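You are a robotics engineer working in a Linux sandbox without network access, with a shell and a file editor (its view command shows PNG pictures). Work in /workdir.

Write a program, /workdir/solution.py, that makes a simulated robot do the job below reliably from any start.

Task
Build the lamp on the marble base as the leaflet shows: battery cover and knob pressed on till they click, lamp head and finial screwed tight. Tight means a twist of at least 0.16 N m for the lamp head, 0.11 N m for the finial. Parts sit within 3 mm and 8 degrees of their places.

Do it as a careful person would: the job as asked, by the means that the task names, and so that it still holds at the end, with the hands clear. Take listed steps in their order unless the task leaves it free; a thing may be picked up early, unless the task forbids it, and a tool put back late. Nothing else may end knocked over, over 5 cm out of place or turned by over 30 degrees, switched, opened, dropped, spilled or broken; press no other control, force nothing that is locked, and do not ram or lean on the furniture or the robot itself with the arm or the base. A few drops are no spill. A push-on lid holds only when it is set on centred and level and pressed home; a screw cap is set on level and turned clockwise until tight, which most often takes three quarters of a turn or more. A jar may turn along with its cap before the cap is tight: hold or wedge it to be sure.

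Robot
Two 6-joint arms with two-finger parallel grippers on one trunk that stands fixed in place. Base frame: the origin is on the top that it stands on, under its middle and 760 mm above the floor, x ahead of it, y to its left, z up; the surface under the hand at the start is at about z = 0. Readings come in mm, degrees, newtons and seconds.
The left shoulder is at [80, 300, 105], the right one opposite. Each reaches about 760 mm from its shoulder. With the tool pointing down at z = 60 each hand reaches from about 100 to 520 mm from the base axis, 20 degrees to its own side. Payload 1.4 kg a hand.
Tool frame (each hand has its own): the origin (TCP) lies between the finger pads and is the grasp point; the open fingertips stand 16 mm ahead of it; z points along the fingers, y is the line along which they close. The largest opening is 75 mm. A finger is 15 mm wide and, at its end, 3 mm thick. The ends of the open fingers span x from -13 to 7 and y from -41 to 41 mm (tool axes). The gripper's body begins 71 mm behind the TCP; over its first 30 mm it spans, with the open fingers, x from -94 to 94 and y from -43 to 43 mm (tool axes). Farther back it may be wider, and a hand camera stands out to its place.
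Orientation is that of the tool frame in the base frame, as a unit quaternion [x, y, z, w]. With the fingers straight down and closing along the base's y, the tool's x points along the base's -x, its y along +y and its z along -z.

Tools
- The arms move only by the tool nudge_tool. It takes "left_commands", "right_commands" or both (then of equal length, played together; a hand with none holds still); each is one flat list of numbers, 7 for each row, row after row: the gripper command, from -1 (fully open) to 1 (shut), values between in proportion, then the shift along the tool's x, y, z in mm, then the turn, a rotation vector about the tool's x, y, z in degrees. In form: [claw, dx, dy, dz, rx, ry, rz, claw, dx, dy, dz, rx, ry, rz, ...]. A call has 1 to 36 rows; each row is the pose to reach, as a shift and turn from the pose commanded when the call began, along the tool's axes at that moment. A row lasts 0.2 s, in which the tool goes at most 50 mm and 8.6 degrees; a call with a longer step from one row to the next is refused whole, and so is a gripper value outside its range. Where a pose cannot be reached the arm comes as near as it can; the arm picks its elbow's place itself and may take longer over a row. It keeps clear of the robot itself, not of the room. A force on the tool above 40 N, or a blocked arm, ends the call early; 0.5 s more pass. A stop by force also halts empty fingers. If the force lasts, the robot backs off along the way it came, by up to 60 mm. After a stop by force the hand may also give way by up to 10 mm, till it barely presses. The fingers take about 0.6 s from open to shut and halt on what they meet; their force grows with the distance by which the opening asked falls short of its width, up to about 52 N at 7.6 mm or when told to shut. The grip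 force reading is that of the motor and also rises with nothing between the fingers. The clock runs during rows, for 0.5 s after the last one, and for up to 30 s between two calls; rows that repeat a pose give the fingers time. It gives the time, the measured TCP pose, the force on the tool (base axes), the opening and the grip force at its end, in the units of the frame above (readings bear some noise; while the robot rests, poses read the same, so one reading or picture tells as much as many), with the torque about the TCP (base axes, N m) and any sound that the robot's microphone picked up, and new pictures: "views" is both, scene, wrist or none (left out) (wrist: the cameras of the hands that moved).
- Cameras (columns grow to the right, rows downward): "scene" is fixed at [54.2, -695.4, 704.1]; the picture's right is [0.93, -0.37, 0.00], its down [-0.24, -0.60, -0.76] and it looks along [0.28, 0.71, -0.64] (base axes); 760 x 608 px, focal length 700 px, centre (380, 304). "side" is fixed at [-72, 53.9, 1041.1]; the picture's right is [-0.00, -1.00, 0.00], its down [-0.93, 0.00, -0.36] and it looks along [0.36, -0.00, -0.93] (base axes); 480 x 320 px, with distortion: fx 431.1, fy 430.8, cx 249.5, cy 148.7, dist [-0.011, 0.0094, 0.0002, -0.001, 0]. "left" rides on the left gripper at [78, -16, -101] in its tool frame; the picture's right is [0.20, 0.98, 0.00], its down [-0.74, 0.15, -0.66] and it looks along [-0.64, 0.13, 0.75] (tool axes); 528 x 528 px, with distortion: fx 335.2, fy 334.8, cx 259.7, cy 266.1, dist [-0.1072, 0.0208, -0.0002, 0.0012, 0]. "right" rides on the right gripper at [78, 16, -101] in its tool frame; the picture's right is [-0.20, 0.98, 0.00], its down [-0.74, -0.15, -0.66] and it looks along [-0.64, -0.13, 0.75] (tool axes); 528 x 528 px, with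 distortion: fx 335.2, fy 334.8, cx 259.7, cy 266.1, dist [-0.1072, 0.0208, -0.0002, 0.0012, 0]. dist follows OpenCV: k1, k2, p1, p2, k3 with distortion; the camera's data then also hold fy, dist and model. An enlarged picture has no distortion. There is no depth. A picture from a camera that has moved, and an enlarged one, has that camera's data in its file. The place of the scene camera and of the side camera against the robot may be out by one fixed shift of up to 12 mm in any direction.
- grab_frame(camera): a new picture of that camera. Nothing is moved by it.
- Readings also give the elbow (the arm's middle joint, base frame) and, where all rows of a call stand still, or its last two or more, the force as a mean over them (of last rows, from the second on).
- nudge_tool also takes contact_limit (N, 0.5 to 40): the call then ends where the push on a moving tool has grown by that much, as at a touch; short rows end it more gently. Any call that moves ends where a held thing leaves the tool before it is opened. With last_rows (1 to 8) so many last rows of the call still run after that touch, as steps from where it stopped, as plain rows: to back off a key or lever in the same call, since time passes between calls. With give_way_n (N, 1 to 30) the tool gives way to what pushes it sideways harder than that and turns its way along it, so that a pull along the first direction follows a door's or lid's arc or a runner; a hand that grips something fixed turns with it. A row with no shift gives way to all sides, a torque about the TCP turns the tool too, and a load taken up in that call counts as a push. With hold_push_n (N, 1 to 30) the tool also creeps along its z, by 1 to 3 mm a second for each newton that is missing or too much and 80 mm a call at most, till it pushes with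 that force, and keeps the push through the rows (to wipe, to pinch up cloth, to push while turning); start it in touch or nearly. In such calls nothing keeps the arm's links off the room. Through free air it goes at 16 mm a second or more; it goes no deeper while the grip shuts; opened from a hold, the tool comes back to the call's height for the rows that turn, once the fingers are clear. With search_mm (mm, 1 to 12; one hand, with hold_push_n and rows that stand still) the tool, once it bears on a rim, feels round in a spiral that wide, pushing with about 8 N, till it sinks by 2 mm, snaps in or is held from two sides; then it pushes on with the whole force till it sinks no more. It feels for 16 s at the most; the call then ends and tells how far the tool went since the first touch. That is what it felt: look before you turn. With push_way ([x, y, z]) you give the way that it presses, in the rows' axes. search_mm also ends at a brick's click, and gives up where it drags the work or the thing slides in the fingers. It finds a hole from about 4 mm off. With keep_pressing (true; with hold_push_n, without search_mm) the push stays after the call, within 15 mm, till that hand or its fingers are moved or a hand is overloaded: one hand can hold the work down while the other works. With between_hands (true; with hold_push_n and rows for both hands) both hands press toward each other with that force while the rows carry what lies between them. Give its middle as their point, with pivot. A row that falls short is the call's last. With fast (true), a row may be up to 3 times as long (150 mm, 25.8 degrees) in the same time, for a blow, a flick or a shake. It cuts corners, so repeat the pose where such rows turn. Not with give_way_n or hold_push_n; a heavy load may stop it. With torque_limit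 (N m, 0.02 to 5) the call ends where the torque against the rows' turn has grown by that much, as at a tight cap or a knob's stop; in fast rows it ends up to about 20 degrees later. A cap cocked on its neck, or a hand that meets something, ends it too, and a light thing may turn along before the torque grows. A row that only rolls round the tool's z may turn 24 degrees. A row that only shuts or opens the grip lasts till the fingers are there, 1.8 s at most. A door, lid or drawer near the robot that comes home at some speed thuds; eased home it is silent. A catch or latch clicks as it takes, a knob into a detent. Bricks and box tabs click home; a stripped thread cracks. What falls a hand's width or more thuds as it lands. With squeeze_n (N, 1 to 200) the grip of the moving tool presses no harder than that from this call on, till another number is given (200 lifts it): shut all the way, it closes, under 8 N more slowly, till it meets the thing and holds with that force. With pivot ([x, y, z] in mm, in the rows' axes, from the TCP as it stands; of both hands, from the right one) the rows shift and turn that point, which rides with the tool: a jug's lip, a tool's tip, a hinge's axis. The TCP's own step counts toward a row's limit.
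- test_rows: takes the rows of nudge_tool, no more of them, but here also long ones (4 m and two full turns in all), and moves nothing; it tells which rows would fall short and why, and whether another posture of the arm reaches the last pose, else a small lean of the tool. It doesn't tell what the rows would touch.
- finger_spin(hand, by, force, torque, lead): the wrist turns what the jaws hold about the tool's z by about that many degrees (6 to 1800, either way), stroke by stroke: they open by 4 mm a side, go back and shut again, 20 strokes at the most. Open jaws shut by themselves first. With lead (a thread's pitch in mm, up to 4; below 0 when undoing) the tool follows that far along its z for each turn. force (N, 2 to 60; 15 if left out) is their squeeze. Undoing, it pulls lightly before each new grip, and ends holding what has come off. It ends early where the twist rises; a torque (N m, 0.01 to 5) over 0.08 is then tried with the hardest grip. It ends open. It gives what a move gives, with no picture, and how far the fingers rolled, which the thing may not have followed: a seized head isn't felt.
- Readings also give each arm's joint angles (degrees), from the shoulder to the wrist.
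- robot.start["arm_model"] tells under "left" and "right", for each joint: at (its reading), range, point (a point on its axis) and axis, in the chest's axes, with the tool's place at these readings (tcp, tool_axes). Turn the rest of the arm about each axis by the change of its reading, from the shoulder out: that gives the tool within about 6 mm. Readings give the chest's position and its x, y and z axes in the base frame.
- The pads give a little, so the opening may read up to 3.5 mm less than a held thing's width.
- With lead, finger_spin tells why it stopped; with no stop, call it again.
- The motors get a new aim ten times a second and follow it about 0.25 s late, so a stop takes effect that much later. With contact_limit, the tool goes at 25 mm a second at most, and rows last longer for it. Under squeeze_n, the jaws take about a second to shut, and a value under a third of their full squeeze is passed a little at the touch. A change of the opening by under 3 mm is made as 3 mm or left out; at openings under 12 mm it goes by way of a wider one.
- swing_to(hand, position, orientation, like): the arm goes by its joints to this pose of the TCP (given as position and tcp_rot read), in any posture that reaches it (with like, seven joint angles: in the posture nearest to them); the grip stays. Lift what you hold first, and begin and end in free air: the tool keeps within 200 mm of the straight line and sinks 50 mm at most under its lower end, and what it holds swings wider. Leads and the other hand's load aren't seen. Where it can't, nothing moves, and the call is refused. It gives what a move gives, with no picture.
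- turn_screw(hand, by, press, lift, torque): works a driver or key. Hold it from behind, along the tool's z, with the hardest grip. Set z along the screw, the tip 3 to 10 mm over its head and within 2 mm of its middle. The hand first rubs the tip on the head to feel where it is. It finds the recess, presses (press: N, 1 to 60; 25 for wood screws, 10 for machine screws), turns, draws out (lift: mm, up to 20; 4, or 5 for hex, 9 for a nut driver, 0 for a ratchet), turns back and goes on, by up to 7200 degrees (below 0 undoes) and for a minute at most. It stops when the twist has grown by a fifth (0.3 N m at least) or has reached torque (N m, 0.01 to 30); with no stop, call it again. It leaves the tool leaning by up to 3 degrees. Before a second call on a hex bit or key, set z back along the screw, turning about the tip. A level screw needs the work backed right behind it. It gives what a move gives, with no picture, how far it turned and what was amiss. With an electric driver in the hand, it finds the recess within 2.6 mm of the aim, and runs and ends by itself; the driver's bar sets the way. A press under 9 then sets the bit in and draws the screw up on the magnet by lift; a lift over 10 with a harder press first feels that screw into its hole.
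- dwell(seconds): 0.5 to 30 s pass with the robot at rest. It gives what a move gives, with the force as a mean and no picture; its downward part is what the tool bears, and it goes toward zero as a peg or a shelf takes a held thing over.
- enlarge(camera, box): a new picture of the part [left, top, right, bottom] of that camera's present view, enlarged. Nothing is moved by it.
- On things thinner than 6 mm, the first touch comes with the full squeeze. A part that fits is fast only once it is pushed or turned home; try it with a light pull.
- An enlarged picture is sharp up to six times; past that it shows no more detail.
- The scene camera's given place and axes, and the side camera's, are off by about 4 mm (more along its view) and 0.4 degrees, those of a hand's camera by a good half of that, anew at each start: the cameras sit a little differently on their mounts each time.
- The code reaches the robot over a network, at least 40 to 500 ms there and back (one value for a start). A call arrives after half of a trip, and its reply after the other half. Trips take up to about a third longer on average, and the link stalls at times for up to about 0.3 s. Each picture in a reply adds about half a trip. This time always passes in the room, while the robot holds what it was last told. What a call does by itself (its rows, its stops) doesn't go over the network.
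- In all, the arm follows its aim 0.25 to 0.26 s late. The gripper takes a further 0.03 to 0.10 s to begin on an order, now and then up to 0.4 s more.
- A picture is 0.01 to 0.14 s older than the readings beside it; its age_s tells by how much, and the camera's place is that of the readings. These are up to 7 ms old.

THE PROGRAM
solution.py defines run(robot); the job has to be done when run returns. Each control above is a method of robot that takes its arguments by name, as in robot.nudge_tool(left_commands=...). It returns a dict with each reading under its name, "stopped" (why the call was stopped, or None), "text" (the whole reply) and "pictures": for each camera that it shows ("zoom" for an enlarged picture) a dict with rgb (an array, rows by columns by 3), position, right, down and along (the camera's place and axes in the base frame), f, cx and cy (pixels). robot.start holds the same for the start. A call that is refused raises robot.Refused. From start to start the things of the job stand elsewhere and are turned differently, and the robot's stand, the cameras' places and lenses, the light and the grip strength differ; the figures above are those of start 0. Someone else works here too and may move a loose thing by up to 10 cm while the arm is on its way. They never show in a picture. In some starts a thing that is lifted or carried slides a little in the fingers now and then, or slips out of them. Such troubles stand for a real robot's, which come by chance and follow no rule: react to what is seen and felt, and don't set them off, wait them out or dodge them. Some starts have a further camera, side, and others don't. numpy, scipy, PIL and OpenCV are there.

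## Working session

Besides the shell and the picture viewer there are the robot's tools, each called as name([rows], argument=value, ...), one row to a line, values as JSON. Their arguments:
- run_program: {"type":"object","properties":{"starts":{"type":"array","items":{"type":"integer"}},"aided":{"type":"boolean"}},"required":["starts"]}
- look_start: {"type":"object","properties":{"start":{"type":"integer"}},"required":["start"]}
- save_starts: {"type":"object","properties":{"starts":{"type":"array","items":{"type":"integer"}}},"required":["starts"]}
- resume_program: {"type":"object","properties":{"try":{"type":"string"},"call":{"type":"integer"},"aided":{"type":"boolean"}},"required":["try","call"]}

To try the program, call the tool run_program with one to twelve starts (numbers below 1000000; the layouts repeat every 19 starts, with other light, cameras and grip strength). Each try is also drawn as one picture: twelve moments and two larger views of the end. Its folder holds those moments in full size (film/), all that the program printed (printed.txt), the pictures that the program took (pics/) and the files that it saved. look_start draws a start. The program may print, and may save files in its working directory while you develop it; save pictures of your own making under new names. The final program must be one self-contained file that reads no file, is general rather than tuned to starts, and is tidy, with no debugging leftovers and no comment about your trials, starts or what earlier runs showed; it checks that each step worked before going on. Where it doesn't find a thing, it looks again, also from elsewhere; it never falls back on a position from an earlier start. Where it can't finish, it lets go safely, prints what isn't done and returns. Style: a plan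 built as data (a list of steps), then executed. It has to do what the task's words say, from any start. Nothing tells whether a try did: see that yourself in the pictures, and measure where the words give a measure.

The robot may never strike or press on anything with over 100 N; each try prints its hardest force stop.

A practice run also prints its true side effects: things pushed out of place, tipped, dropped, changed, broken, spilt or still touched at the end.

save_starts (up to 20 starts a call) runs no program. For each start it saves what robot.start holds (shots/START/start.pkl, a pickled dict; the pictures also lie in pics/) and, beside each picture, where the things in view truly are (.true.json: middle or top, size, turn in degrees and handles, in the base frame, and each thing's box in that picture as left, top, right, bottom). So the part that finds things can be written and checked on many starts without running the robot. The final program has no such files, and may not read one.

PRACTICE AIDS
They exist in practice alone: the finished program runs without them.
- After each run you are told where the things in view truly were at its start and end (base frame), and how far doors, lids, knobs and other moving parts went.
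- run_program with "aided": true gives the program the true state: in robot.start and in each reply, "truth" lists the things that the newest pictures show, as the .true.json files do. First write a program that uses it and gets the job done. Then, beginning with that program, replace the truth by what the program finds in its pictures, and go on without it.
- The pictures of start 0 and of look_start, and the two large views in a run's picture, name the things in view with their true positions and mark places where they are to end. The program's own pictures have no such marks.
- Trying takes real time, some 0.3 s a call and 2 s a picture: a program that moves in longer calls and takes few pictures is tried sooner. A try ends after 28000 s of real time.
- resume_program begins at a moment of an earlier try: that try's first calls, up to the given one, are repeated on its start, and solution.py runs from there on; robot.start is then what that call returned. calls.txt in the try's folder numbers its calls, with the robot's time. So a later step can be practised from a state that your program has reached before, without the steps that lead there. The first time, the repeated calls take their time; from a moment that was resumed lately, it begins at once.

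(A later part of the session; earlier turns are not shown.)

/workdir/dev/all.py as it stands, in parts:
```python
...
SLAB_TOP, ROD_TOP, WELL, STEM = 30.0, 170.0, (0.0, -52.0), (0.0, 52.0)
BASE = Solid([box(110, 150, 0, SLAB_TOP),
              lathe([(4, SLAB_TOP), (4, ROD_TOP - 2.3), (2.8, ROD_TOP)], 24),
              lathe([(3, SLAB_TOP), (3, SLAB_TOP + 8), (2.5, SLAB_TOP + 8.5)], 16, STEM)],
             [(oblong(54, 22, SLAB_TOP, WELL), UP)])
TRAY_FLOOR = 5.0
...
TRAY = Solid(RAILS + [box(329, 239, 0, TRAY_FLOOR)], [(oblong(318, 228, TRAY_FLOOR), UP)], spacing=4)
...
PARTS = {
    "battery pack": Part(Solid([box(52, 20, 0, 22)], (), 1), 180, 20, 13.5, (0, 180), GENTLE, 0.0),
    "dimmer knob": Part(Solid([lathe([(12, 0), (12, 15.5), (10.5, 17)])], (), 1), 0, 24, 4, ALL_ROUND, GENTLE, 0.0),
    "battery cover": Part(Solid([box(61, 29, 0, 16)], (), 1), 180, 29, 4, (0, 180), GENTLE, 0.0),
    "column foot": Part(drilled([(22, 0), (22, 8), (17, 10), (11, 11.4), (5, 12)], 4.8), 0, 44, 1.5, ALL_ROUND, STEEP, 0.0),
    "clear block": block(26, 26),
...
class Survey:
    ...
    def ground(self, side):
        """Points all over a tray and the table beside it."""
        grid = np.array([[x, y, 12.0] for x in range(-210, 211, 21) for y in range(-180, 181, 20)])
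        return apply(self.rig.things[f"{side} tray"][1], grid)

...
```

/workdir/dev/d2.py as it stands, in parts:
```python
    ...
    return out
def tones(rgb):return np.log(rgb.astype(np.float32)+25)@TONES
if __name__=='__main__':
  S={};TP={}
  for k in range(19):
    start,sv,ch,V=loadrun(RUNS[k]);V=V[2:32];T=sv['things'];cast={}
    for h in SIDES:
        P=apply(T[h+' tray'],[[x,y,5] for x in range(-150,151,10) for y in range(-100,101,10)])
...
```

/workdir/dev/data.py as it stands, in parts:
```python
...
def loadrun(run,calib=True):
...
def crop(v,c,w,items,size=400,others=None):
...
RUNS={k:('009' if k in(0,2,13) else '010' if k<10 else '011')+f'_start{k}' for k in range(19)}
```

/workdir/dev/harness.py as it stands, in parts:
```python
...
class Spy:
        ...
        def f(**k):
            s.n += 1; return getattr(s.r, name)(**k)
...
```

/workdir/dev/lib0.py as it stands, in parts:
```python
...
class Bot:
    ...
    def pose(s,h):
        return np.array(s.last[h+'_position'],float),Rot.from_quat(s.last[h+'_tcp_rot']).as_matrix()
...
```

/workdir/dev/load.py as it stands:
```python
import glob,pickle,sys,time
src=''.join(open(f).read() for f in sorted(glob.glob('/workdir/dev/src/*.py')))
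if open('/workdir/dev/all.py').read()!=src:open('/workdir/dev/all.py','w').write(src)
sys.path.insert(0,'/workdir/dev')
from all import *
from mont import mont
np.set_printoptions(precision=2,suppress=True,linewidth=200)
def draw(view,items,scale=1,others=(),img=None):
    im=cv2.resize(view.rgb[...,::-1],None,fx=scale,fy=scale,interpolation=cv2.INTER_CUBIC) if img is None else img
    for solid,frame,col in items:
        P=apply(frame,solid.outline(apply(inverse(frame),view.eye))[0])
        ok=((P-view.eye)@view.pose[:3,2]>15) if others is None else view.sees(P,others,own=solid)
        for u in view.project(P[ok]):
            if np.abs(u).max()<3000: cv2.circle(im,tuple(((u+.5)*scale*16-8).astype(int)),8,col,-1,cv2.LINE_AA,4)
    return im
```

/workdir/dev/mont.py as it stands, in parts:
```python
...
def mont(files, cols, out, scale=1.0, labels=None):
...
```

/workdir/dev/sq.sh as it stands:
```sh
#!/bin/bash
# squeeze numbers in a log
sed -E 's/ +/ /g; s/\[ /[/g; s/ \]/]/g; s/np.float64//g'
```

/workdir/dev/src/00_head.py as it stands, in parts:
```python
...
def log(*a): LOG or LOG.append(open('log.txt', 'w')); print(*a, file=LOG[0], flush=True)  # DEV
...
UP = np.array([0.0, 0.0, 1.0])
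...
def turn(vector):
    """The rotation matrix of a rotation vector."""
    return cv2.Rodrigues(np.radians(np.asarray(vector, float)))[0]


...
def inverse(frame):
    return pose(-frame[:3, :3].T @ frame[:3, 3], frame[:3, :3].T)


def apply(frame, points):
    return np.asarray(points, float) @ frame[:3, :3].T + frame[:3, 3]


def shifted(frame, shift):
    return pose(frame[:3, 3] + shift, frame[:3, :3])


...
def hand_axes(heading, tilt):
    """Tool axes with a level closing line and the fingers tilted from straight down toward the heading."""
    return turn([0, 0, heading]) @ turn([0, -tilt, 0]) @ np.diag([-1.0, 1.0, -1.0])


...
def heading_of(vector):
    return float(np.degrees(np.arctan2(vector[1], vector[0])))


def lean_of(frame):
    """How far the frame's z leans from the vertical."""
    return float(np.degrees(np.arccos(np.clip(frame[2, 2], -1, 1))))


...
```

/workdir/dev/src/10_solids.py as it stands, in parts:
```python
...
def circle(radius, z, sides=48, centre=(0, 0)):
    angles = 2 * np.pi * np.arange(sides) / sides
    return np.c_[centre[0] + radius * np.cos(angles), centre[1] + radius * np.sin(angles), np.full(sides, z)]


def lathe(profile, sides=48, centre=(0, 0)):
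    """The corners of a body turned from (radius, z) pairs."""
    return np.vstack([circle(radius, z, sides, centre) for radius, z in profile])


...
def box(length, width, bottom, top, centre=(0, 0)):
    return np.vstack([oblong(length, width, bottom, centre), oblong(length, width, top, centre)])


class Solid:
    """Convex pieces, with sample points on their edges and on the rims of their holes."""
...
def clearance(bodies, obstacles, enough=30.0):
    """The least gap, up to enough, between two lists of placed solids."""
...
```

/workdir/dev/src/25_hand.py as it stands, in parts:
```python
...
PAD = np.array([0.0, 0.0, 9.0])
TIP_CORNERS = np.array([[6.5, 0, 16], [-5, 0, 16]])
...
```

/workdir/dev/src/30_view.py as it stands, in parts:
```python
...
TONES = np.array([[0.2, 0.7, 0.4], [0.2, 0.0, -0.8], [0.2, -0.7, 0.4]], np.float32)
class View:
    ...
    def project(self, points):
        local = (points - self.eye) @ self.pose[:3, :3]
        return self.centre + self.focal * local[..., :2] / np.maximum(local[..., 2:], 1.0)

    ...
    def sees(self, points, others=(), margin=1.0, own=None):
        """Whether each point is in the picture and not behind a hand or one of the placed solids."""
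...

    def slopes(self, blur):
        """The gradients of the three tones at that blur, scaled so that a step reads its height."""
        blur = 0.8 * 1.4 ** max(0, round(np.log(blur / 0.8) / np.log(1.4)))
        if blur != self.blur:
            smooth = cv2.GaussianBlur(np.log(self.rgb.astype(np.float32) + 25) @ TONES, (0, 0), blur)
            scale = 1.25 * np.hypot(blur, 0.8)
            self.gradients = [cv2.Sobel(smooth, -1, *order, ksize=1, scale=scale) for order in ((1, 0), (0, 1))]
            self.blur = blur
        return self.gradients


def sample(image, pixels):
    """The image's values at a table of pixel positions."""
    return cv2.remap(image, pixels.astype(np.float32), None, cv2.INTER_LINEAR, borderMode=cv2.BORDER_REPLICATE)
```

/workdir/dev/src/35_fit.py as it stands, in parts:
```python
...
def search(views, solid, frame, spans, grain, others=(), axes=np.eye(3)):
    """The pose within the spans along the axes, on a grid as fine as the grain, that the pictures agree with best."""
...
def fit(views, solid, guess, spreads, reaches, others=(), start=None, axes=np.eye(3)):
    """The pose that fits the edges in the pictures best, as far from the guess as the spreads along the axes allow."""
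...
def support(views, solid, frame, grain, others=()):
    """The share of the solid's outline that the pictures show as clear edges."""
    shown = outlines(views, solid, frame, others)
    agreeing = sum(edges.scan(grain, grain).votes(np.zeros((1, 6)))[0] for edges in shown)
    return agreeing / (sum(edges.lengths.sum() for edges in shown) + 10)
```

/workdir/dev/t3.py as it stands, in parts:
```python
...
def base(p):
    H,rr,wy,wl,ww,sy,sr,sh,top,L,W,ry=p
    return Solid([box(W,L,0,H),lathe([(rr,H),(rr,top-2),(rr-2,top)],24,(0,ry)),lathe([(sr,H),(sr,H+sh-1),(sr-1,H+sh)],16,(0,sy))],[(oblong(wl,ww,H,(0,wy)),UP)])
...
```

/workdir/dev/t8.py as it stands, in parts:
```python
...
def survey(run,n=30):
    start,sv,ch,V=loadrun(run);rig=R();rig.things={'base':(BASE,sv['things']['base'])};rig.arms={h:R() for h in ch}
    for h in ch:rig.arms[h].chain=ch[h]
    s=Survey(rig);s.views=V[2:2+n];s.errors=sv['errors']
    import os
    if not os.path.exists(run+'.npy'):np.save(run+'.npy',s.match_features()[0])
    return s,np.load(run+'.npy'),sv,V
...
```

```bash
cd /workdir/dev && cat > d3.py <<'E'
from data import *
for k in range(19):
    sv=pickle.load(open('/workdir/runs/'+RUNS[k]+'/survey.pkl','rb'))
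    for t in sv['truth']:
        if t.get('tilt',0)>1.5 and t['name'] in list(PARTS)+['spacer ring']:print(k,t['name'],t['centre'],t['tilt'],t['yaw'],t['foot_top_z'])
print([t for t in sv['truth'] if t['name'] in('lamp head','marble lamp base')]);print({t['name'] for t in sv['truth']})
TP=pickle.load(open('cal/parts.pkl','rb'));ims=[]
for k,n in((2,'battery pack'),(3,'lamp head'),(5,'lampshade')):
    start,sv,ch,V=loadrun(RUNS[k]);F=dict(TP[k])[n];so=PARTS[n].solid;c=apply(F,so.middle)
    W=sorted([v for v in V[2:32] if v.sees(c[None],margin=10)[0]],key=lambda v:np.linalg.norm(v.eye-c))[:5]
    ims+=[crop(v,c,2.3*so.bound,[(so,F,G)],320) for v in W]+[np.zeros((320,320,3),np.uint8)]*(5-len(W))
mont(ims,5,'m.png')
E
OMP_NUM_THREADS=1 python3 d3.py | ./sq.sh
```

```text
0 lamp head [424.0, -219.0, 19.0] 102 -23.0 [-9.0, 47.0]
1 lamp head [411.0, -162.0, 19.0] 102 25.0 [-14.0, 52.0]
2 battery pack [159.0, 442.0, 10.0] 90 117.0 [0.0, 20.0]
2 lamp head [443.0, -181.0, 19.0] 102 8.0 [-9.0, 47.0]
3 lamp head [369.0, -245.0, 19.0] 102 -35.0 [-9.0, 47.0]
4 lamp head [415.0, -290.0, 19.0] 102 159.0 [-9.0, 47.0]
5 red bead [471.0, -359.0, 15.0] 3 171.0 [5.0, 24.0]
5 lamp head [476.0, -293.0, 19.0] 102 -150.0 [-9.0, 47.0]
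6 lamp head [480.0, -211.0, 19.0] 102 17.0 [-9.0, 47.0]
7 lamp head [303.0, -216.0, 19.0] 102 -164.0 [-9.0, 47.0]
8 lamp head [446.0, -315.0, 19.0] 102 -128.0 [-9.0, 47.0]
9 lamp head [444.0, -96.0, 19.0] 102 125.0 [-9.0, 47.0]
10 lamp head [351.0, -262.0, 19.0] 102 -86.0 [-9.0, 47.0]
11 lamp head [347.0, -254.0, 19.0] 102 28.0 [-9.0, 47.0]
12 lamp head [276.0, -261.0, 19.0] 102 -6.0 [-9.0, 47.0]
13 lamp head [497.0, -456.0, 17.0] 96 3.0 [-15.0, 49.0]
14 lamp head [518.0, -286.0, 19.0] 102 153.0 [-9.0, 47.0]
15 lamp head [445.0, -246.0, 19.0] 102 -11.0 [-9.0, 47.0]
16 lamp head [361.0, -189.0, 19.0] 102 73.0 [-9.0, 47.0]
17 lamp head [509.0, -192.0, 19.0] 102 98.0 [-9.0, 47.0]
18 lamp head [437.0, -290.0, 19.0] 102 -104.0 [-9.0, 47.0]
[{'name': 'lamp head', 'centre': [437.0, -290.0, 19.0], 'size': [40.0, 40.0, 82.0], 'yaw': -104.0, 'tilt': 102, 'foot_top_z': [-9.0, 47.0]}]
{'spacer ring', 'diffuser tube', 'amber block', 'lamp parts tray', 'dimmer knob', 'lamp head', 'lampshade', 'battery cover', 'green block', 'battery pack', 'finial', 'red bead', 'kettle lid', 'clear block', 'column foot'}
```

View /workdir/dev/m.png

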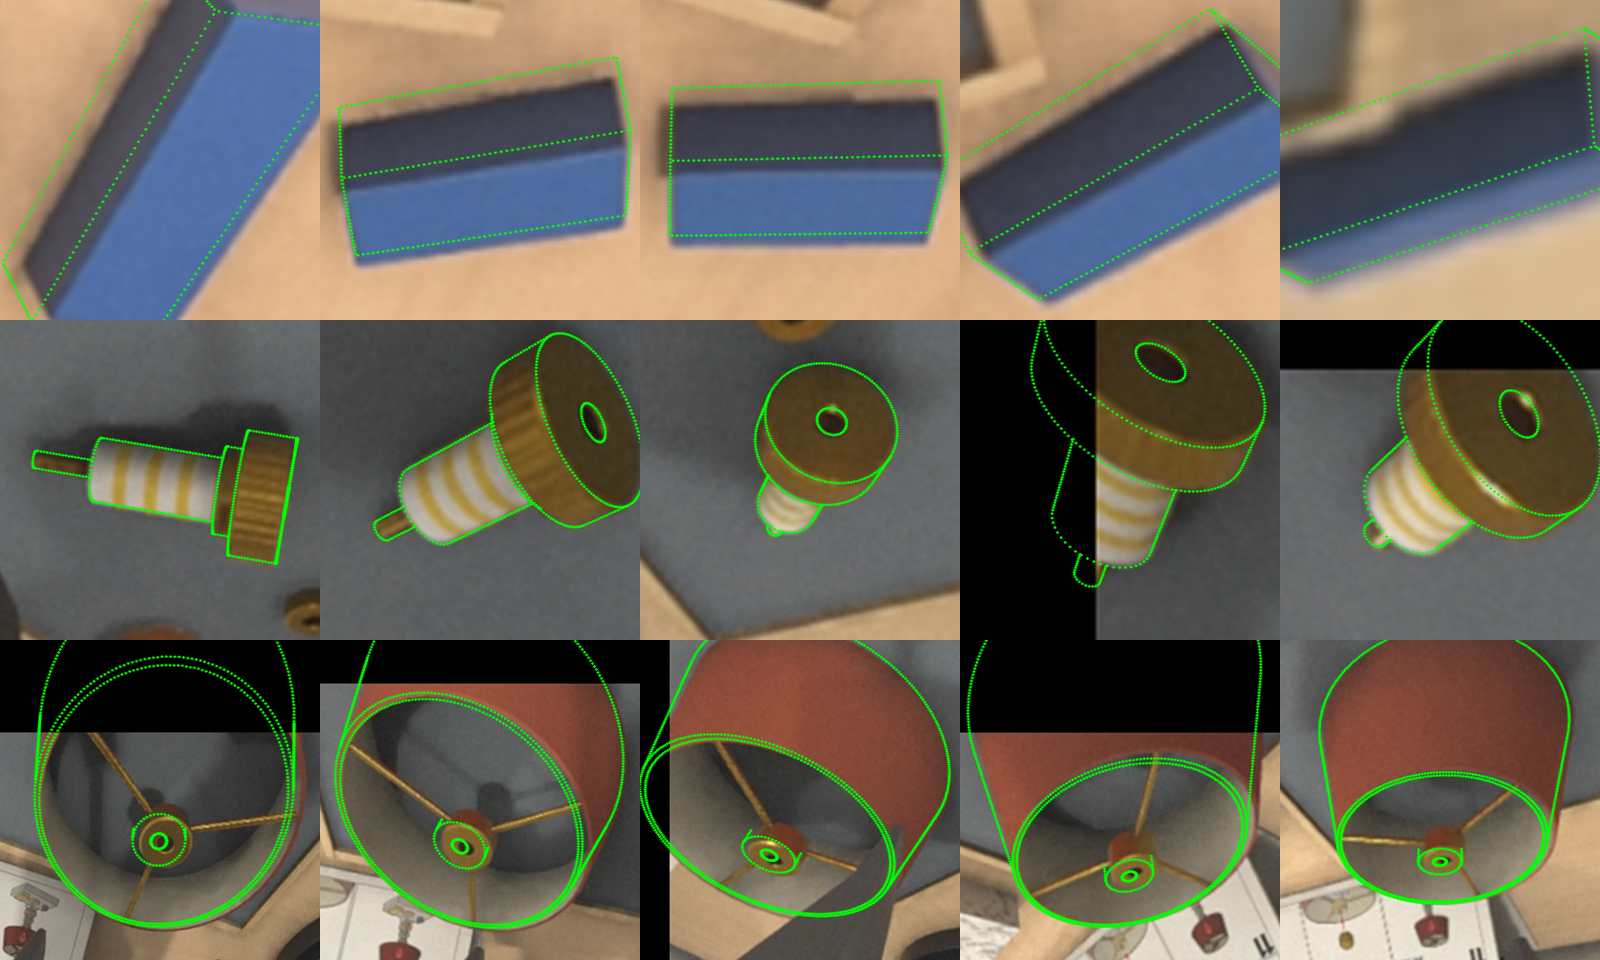

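```bash
cd /workdir/dev && cat > src/52_parts.py <<'E'


# ---------------------------------------------------------------- the parts

ALL_ROUND = range(0, 360, 15)
FLATS = np.arange(22.5, 360, 45)
STEEP = (38, 33, 28)
GENTLE = (15, 22, 8, 30, 38)

# Colours, as the middle and the spread of the three tones.
BRASS = (2.9, 0.57, -0.12), (0.3, 0.1, 0.05)
AMBER = (2.85, 0.58, 0.0), (0.2, 0.1, 0.04)
GREEN = (2.77, 0.0, -0.23), (0.2, 0.12, 0.08)
RED = (2.78, 0.58, 0.27), (0.2, 0.15, 0.07)
RUST = (2.78, 0.55, 0.14), (0.2, 0.15, 0.06)
BLUE = (2.8, -0.38, 0.02), (0.25, 0.15, 0.06)
WHITE = (3.15, 0.08, 0.0), (0.13, 0.1, 0.04)
BLACK = (2.58, 0.03, 0.0), (0.13, 0.08, 0.04)


@dataclass(eq=False)
class Part:
    """A part's shape, upright on its own origin, and how it is held."""
    solid: Solid
    colour: tuple
    period: float               # the turn about its axis after which it is the same again; 0 if it is round
    width: float                # between the fingers
    tips: float                 # the height of the fingertips over its foot
    tilts: tuple                # of the grips, the best one first
    headings: object = ALL_ROUND    # of the grips, in its own frame
    leans: tuple = (0,)         # the turns about its x at which it comes to rest
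    weight: float = 0.0         # in N

    def grip(self, heading, tilt):
        """The tool's pose in the part's frame."""
        axes = hand_axes(heading, tilt)
        return pose((self.tips - ((TIP_CORNERS - PAD) @ axes[2]).min()) * UP, axes) @ pose(-PAD)

    def resting(self, place, yaw, lean=0):
        """Its pose when it rests with its lower body over a place on a level top."""
        axes = turn([0, 0, yaw]) @ turn([lean, 0, 0])
        return pose(place - 8 * axes[:, 2] * [1, 1, 0] - (self.solid.corners @ axes[2]).min() * UP, axes)


def drilled(profile, hole, sides=48):
    rims = [(circle(hole, profile[-1][1], sides), UP), (circle(hole, 0, sides), -UP)]
    return Solid([lathe(profile, sides)], rims, 1)


def chamfered(radius, height, chamfer, hole, sides=48):
    return drilled([(radius - chamfer, 0), (radius, chamfer), (radius, height - chamfer), (radius - chamfer, height)],
                   hole, sides)


def block(radius, height, colour):
    return Part(chamfered(radius, height, 5, 5, 8), colour, 45, 2 * radius * np.cos(np.pi / 8), 3, STEEP, FLATS)


RING = Part(chamfered(12, 10, 1, 5), BRASS, 0, 24, 1.5, STEEP)
PARTS = {
    "battery pack": Part(Solid([box(52, 20, 0, 22)], (), 1), BLUE, 180, 20, 13.5, GENTLE, (0, 180), (0, 90)),
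    "dimmer knob": Part(Solid([lathe([(12, 0), (12, 15.5), (10.5, 17)])], (), 1), BLACK, 0, 24, 4, GENTLE),
    "battery cover": Part(Solid([box(61, 29, 0, 16)], (), 1), BRASS, 180, 29, 4, GENTLE, (0, 180)),
    "column foot": Part(drilled([(22, 0), (22, 8), (17, 10), (11, 11.4), (5, 12)], 4.8), BRASS, 0, 44, 1.5, STEEP),
    "clear block": block(26, 26, WHITE),
    "amber block": block(23, 24, AMBER),
    "green block": block(19, 20, GREEN),
    "first ring": RING, "second ring": RING, "third ring": RING,
    "red bead": Part(chamfered(16, 18, 5, 4.8), RED, 0, 32, 2.5, STEEP),
    "lamp head": Part(Solid([lathe([(20, 0), (20, 15.5)]), lathe([(14, 15.5), (14, 21.5)]),
                             lathe([(10.2, 21.5), (10.2, 61.5)]), lathe([(2.8, 61.5), (2.8, 82)], 24)],
                            [(circle(4.5, 0), -UP)], 1), BRASS, 0, 40, 1.5, (80, 88, 72, 96), leans=(102, 0)),
    "diffuser tube": Part(drilled([(19, 0), (19, 42)], 15.2), WHITE, 0, 38, 4, (40, 37)),
    "lampshade": Part(Solid([lathe([(75, 0), (58, 78)], 64), lathe([(12, 76), (12, 87)])],
                            [(circle(3.6, 87), UP), (circle(56, 78, 64), UP)]), RUST, 0, 24, 79.5, (58, 54, 62)),
    "finial": Part(Solid([lathe([(8, 0), (8, 5)]), lathe([(11.7, 5), (11.7, 15.7), (8, 21.2), (0.5, 23)])], (), 1),
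                   BRASS, 0, 23.4, 5.5, (42, 39)),
}
E
cat > src/58_finder.py <<'E'


# ---------------------------------------------------------------- finding the parts

PLAN_STEP = 3.0
WELL_SEEN = 0.33
FLOORS = {"left tray": TRAY_FLOOR, "right tray": TRAY_FLOOR, "base": SLAB_TOP}


class Finder:
    """Finds loose parts by their colours in a plan of the table, and then by their edges."""

    def __init__(self, things, views):
        self.things, self.views = things, views
        grid = np.mgrid[40:680:PLAN_STEP, -620:620:PLAN_STEP, 0:1].transpose(1, 2, 3, 0)
        self.shape, self.ground = grid.shape[:2], floor_under(things, grid.reshape(-1, 3))
        self.samples, points = [], self.ground + 9 * UP
        for view in views:
            weights = view.merits(points)
            seen = np.flatnonzero(weights)
            pixels = sample(view.rgb, view.project(points).reshape(*self.shape, 2)).reshape(-1, 3)
            self.samples.append((seen, weights[seen], tones(pixels[seen])))

    def spots(self, part):
        """The places where the part's colour stands out most, each with its share of that colour."""
        total, likeness = np.full(len(self.ground), 0.02), np.zeros(len(self.ground))
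        for seen, weights, colours in self.samples:
            total[seen] += weights
            likeness[seen] += weights * np.exp(-0.5 * (((colours - part.colour[0]) / part.colour[1]) ** 2).sum(1))
        size = (0.5 * part.solid.radius if part.solid.radius > 50 else 0.25 * part.width) / PLAN_STEP
        inner, outer = (cv2.GaussianBlur((likeness / total).reshape(self.shape), (0, 0), blur) for blur in (size, 2.5 * size))
        contrast = inner - outer
        peaks = np.flatnonzero((contrast == cv2.dilate(contrast, np.ones((7, 7)))) & (contrast > max(0.03, 0.2 * contrast.max())))
        return [(self.ground[peak], inner.flat[peak]) for peak in peaks[np.argsort(-contrast.flat[peaks])[:12]]]

    def best_views(self, point, count):
        merits = np.array([view.merits(point[None])[0] for view in self.views])
        return [self.views[k] for k in np.argsort(-merits)[:count] if merits[k] > 0]

    def sightings(self, part):
        """Poses that the part may have, each with a measure of how well the pictures show it there."""
        solid, rough = part.solid, []
        grain = max(2.5, solid.radius / 10)
        for place, share in self.spots(part):
            views, tried = self.best_views(place + 9 * UP, 4), []
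            for lean in part.leans:
                period = part.period or (360 if lean else 1)
                for yaw in np.arange(0, period, 22.5):
                    frame = part.resting(place, yaw, lean)
                    for _ in range(2 if solid.radius > 50 else 1):
                        frame = search(views, solid, frame, [4 * grain, 4 * grain, 0, 0, 0, 11 * (period > 1)], grain)
                    tried.append((support(views, solid, frame, grain), share, frame))
            rough += sorted(tried, key=lambda each: -each[0])[:len(part.leans)]
        found = []
        for _, share, frame in sorted(rough, key=lambda each: -each[0] * each[1] ** 0.3)[:6]:
            views, turns = self.best_views(apply(frame, solid.middle), 6), bool(part.period or lean_of(frame) > 20)
            lowest = apply(frame, solid.corners)[:, 2].min()
            frame = shifted(frame, (floor_under(self.things, frame[None, :3, 3])[0, 2] - lowest) * UP)
            frame = search(views, solid, frame, [1.5 * grain, 1.5 * grain, 0, 0, 0, 6 * turns], grain / 2)
            if support(views, solid, frame, grain / 2) > 0.1:
                frame = fit(views, solid, frame, [3, 3, 0.3, 0, 0, 5 * turns], [grain, 1.5])
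                found.append((support(views, solid, frame, 1.0) * min(1, share / 0.4) ** 0.5, frame))
        return found

    def find(self, names):
        """Enters these parts among the things, the surest first, and returns those that it did not find."""
        missing = list(names)
        seen = [(sure, part, frame) for part in dict.fromkeys(PARTS[name] for name in names) for sure, frame in self.sightings(part)]
        self.seen = seen  # DEV
        for sure, part, frame in sorted(seen, key=lambda each: -each[0]):
            name = next((name for name in missing if PARTS[name] is part), None)
            known = [thing for other, thing in self.things.items() if other in PARTS and other not in missing]
            if name and sure > WELL_SEEN and clearance([(part.solid, frame)], known) > -2.5:
                log('  found', name, frame[:3, 3], round(heading_of(frame[:3, 0])), round(lean_of(frame)), round(sure, 2))  # DEV
                self.things[name] = part.solid, frame
                missing.remove(name)
        return missing


def floor_under(things, points):
    """The points, dropped onto the table, a tray or the base."""
    points = points * [1, 1, 0]
    for name, height in FLOORS.items():
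        solid, frame = things[name]
        points[(np.abs(apply(inverse(frame), points)) < solid.corners.max(0) - 2).all(1), 2] = height
    return points
E
python3 - <<'E'
p='src/30_view.py';s=open(p).read()
s=s.replace('''    def slopes(self, blur):''','''    def merits(self, points, others=()):
        """From 0 to 1, how well the view shows each of these points on the table: near, from above and not hidden."""
        rays = self.eye - points
        distance = np.linalg.norm(rays, axis=1)
        steep = np.clip(rays[:, 2] / distance / 0.85, 0, 1) ** 3
        return self.sees(points, others, 6) * steep * np.minimum(280 / distance, 1) ** 2

    def slopes(self, blur):''')
s=s.replace("cv2.GaussianBlur(np.log(self.rgb.astype(np.float32) + 25) @ TONES, (0, 0), blur)","cv2.GaussianBlur(tones(self.rgb), (0, 0), blur)")
s=s.replace('''def sample(image, pixels):''','''def tones(rgb):
    """Brightness, red against blue and purple against green, as logarithms."""
    return np.log(rgb.astype(np.float32) + 25) @ TONES


def sample(image, pixels):''')
open(p,'w').write(s)
p='src/35_fit.py';s=open(p).read()
open(p,'w').write(s)
E
cat > d4.py <<'E'
from data import *
TP=pickle.load(open('cal/parts.pkl','rb'))
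for k in map(int,sys.argv[1:]):
    start,sv,ch,V=loadrun(RUNS[k]);V=V[2:32];T={n:(BASE if n=='base' else TRAY,f) for n,f in sv['things'].items()}
    t0=time.time();f=Finder(T,V);miss=f.find(list(PARTS));s=''
    def err(p,F):return min(np.linalg.norm(apply(F,p.solid.middle)-apply(G,p.solid.middle)) for m,G in TP[k] if PARTS[m] is p)
    for n,p in PARTS.items():
        good=[x for x,q,F in f.seen if q is p and n in T and F is T[n][1]];bad=[x for x,q,F in f.seen if q is p and err(p,F)>8]
        s+=f" {n.split()[0][:3]}{n.split()[-1][0]} {100*max(good,default=0):.0f}/{100*max(bad,default=0):.0f}"+('' if n in T and err(p,T[n][1])<5.5 else f' !!{err(p,T[n][1]):.0f}' if n in T else ' !!none')+('(lying)' if n in T and n!='lamp head' and lean_of(T[n][1])>20 else '')
    print(k,round(time.time()-t0),s,flush=True)
    pickle.dump({n:F for n,(_,F) in T.items()},open(f'cal/found{k}.pkl','wb'))
E
export OMP_NUM_THREADS=1; python3 -c "import load"; (timeout 500 python3 d4.py 0 7 > a.txt 2>&1 &  timeout 500 python3 d4.py 2 16 > b.txt 2>&1; wait); cat a.txt b.txt
```

```text
0 58  batp 74/39 dimk 69/26 batc 81/29 colf 86/33 cleb 53/27 ambb 66/0 greb 59/0 firr 83/54 secr 74/54 thir 73/54 redb 77/38 lamh 0/33 !!none dift 76/24 laml 77/0 finf 68/65
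7 58  batp 71/48 dimk 63/35 batc 72/28 colf 71/41 cleb 50/25 ambb 65/0 greb 62/0 firr 86/66 secr 82/66 thir 63/66 redb 69/36 lamh 34/38 !!20 dift 67/26 laml 75/0 finf 75/72
2 61  batp 82/43(lying) dimk 46/30 batc 79/35 colf 85/46 cleb 44/27 ambb 65/0 greb 61/0 firr 78/62 secr 69/62 thir 60/62 redb 78/44 lamh 38/38 !!13 dift 77/22 laml 71/0 finf 73/59
16 58  batp 53/52(lying) dimk 49/40 batc 82/35 colf 84/34 cleb 49/28 ambb 67/0 greb 57/0 firr 81/56 secr 80/56 thir 67/56 redb 70/36 lamh 68/32 dift 76/25 laml 37/0 finf 64/58
```

```bash
cd /workdir/dev && cat > d5.py <<'E'
from data import *
TP=pickle.load(open('cal/parts.pkl','rb'));ims=[]
for a in sys.argv[1:]:
    k,n=a.split(':');k=int(k)
    start,sv,ch,V=loadrun(RUNS[k]);V=V[2:32];T={n:(BASE if n=='base' else TRAY,f) for n,f in sv['things'].items()}
    f=Finder(T,V);p=PARTS[n];F=dict(TP[k])[n];c=apply(F,p.solid.middle)
    print(k,n,F[:3,3],heading_of(F[:3,2]),[(x[:2]-F[:2,3],round(s,2)) for x,s in f.spots(p) if np.linalg.norm(x-c)<70])
    S=[(s,H) for s,H in f.sightings(p) if np.linalg.norm(H[:3,3]-c)<70];print([(round(s,2),(H-F)[:3,3],round(heading_of(H[:3,2])),round(lean_of(H))) for s,H in S],support(f.best_views(c,6),p.solid,F,1))
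    H=max(S,key=lambda x:x[0])[1] if S else F
    ims+=[crop(v,c,2.6*p.solid.bound,[(p.solid,F,G),(p.solid,H,(0,0,255))],280) for v in f.best_views(c,6)]
mont(ims,6,'m.png')
E
OMP_NUM_THREADS=1 python3 d5.py "0:lamp head" "7:lamp head" "16:battery pack" "7:finial" | ./sq.sh
```

```text
0 lamp head [384.99 -210.14 27.52] -23.971929573541022 [(array([27.01, -7.86]), (0.28))]
[((0.28), array([12.33, -7.61, -0.23]), -21, 102)] 0.7217489779389126
7 lamp head [347.65 -196.13 27.52] -161.626780640581 [(array([10.35, -3.87]), (0.46))]
[((0.38), array([-9.22, -3.05, 0.25]), 1, 102), ((0.34), array([18.84, 5.64, 0.51]), -161, 102)] 0.6265173426423888
16 battery pack [298.05 267.22 5.] 0.0 [(array([-18.05, 9.78]), (0.83)), (array([17.95, -8.22]), (0.75))]
[((0.5), array([-11.22, -2.92, 10.44]), 64, 90), ((0.52), array([-7.38, 6.45, 0.17]), -122, 0), ((0.48), array([1.45, 5.82, -0.12]), 175, 0), ((0.53), array([-1.14, -7.91, 10.5]), 64, 90)] 0.49409622786958685
7 finial [299.58 274.23 5.] 0.0 [(array([1.42, 2.77]), (0.43))]
[((0.75), array([-1.33, 2.47, -0.29]), -176, 0)] 0.5912764402296203
```

View /workdir/dev/m.png

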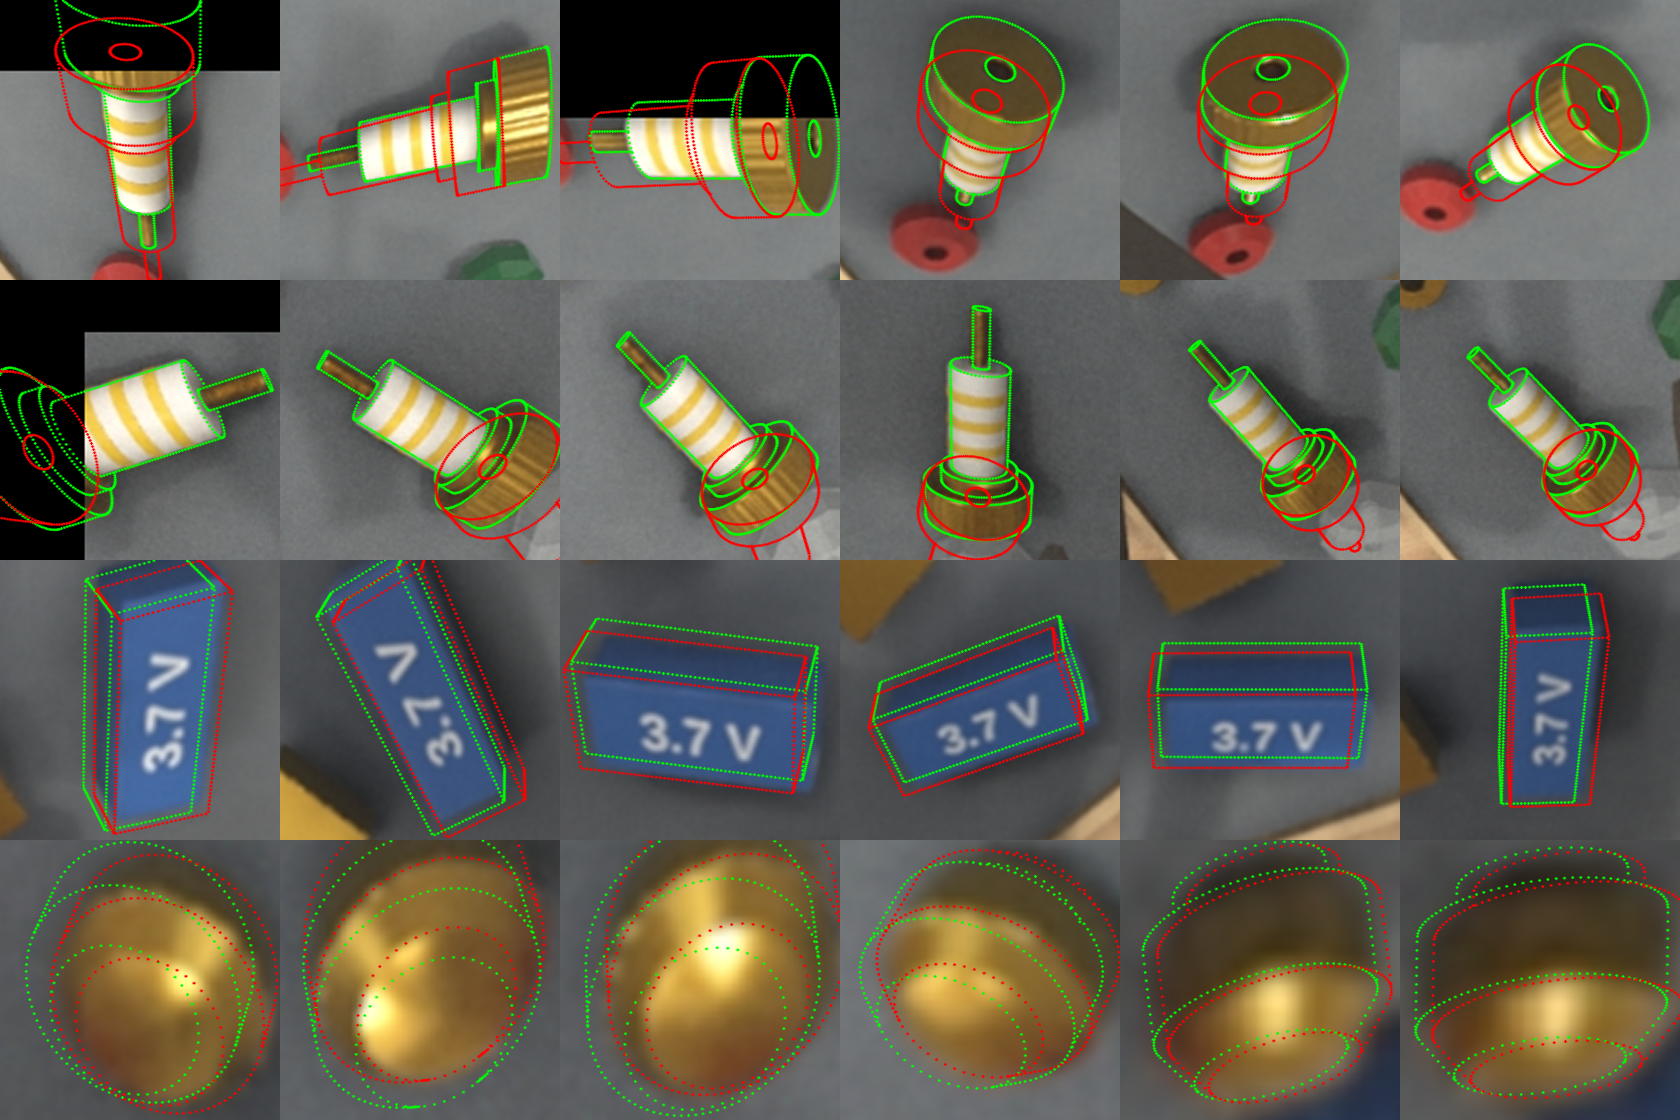

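```bash
cd /workdir/dev && python3 - <<'E'
p='src/58_finder.py';s=open(p).read()
a=s.index("        self.samples, points");b=s.index("        inner, outer =")
s=s[:a]+'''        self.weights = [view.merits(self.ground + 15 * UP) for view in views]

    def spots(self, part):
        """The places where the part's colour stands out most, each with its share of that colour."""
        points = self.ground + min(0.7 * part.solid.height, 30) * UP
        total, likeness = sum(self.weights) + 0.02, np.zeros(len(points))
        for view, weights in zip(self.views, self.weights):
            seen = weights > 0
            colours = tones(sample(view.rgb, view.project(points).reshape(*self.shape, 2)).reshape(-1, 3)[seen])
            likeness[seen] += weights[seen] * resemblance(colours, part.colour)
        size = 0.5 * part.solid.radius / PLAN_STEP
'''+s[b:]
s=s.replace("grain = max(2.5, solid.radius / 10)","grain = max(2.5, solid.radius / 10)\n        span = min(0.6 * solid.bound, 6 * grain)")
s=s.replace("[4 * grain, 4 * grain, 0, 0, 0, 11","[span, span, 0, 0, 0, 11")
s=s.replace("self.best_views(apply(frame, solid.middle), 6), bool","self.best_views(apply(frame, solid.middle), 10), bool")
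s+='''

def resemblance(colours, colour):
    return np.exp(-0.5 * (((colours - colour[0]) / colour[1]) ** 2).sum(-1))
'''
open(p,'w').write(s)
E
export OMP_NUM_THREADS=1; python3 -c "import load"; (timeout 500 python3 d4.py 0 7 13 > a.txt 2>&1 &  timeout 500 python3 d4.py 2 16 5 > b.txt 2>&1; wait); cat a.txt b.txt
```

```text
0 67  batp 74/30 dimk 69/28 batc 70/28 colf 86/36 cleb 50/25 ambb 66/0 greb 59/0 firr 82/49 secr 72/49 thir 70/49 redb 76/35 lamh 72/28 dift 76/21 laml 75/0 finf 62/57
7 67  batp 71/30 dimk 62/35 batc 44/27 colf 71/36 cleb 47/25 ambb 64/0 greb 60/0 firr 82/66 secr 81/66 thir 59/66 redb 68/41 lamh 65/30 dift 67/26 laml 73/0 finf 73/63
13 60  batp 76/0 dimk 55/36 batc 74/30 colf 86/32 cleb 50/25 ambb 66/0 greb 60/0 firr 82/54 secr 68/54 thir 66/54 redb 75/0 lamh 54/33 !!6 dift 81/22 laml 72/0 finf 68/56
2 68  batp 82/31(lying) dimk 44/30 batc 79/27 colf 85/45 cleb 44/31 ambb 64/0 greb 61/0 firr 76/58 secr 68/58 thir 60/58 redb 78/42 lamh 74/30 dift 77/27 laml 70/0 finf 68/56
16 69  batp 73/26 dimk 49/40 batc 75/29 colf 84/35 cleb 47/28 ambb 66/0 greb 55/0 firr 79/55 secr 79/55 thir 66/55 redb 68/37 lamh 69/30 dift 76/26 laml 0/0 !!none finf 64/56
5 61  batp 75/29 dimk 67/37 batc 78/27 colf 85/31 cleb 47/25 ambb 64/0 greb 59/0 firr 82/54 secr 80/54 thir 80/54 redb 72/36 lamh 59/31 dift 78/28 laml 72/0 finf 69/52
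```

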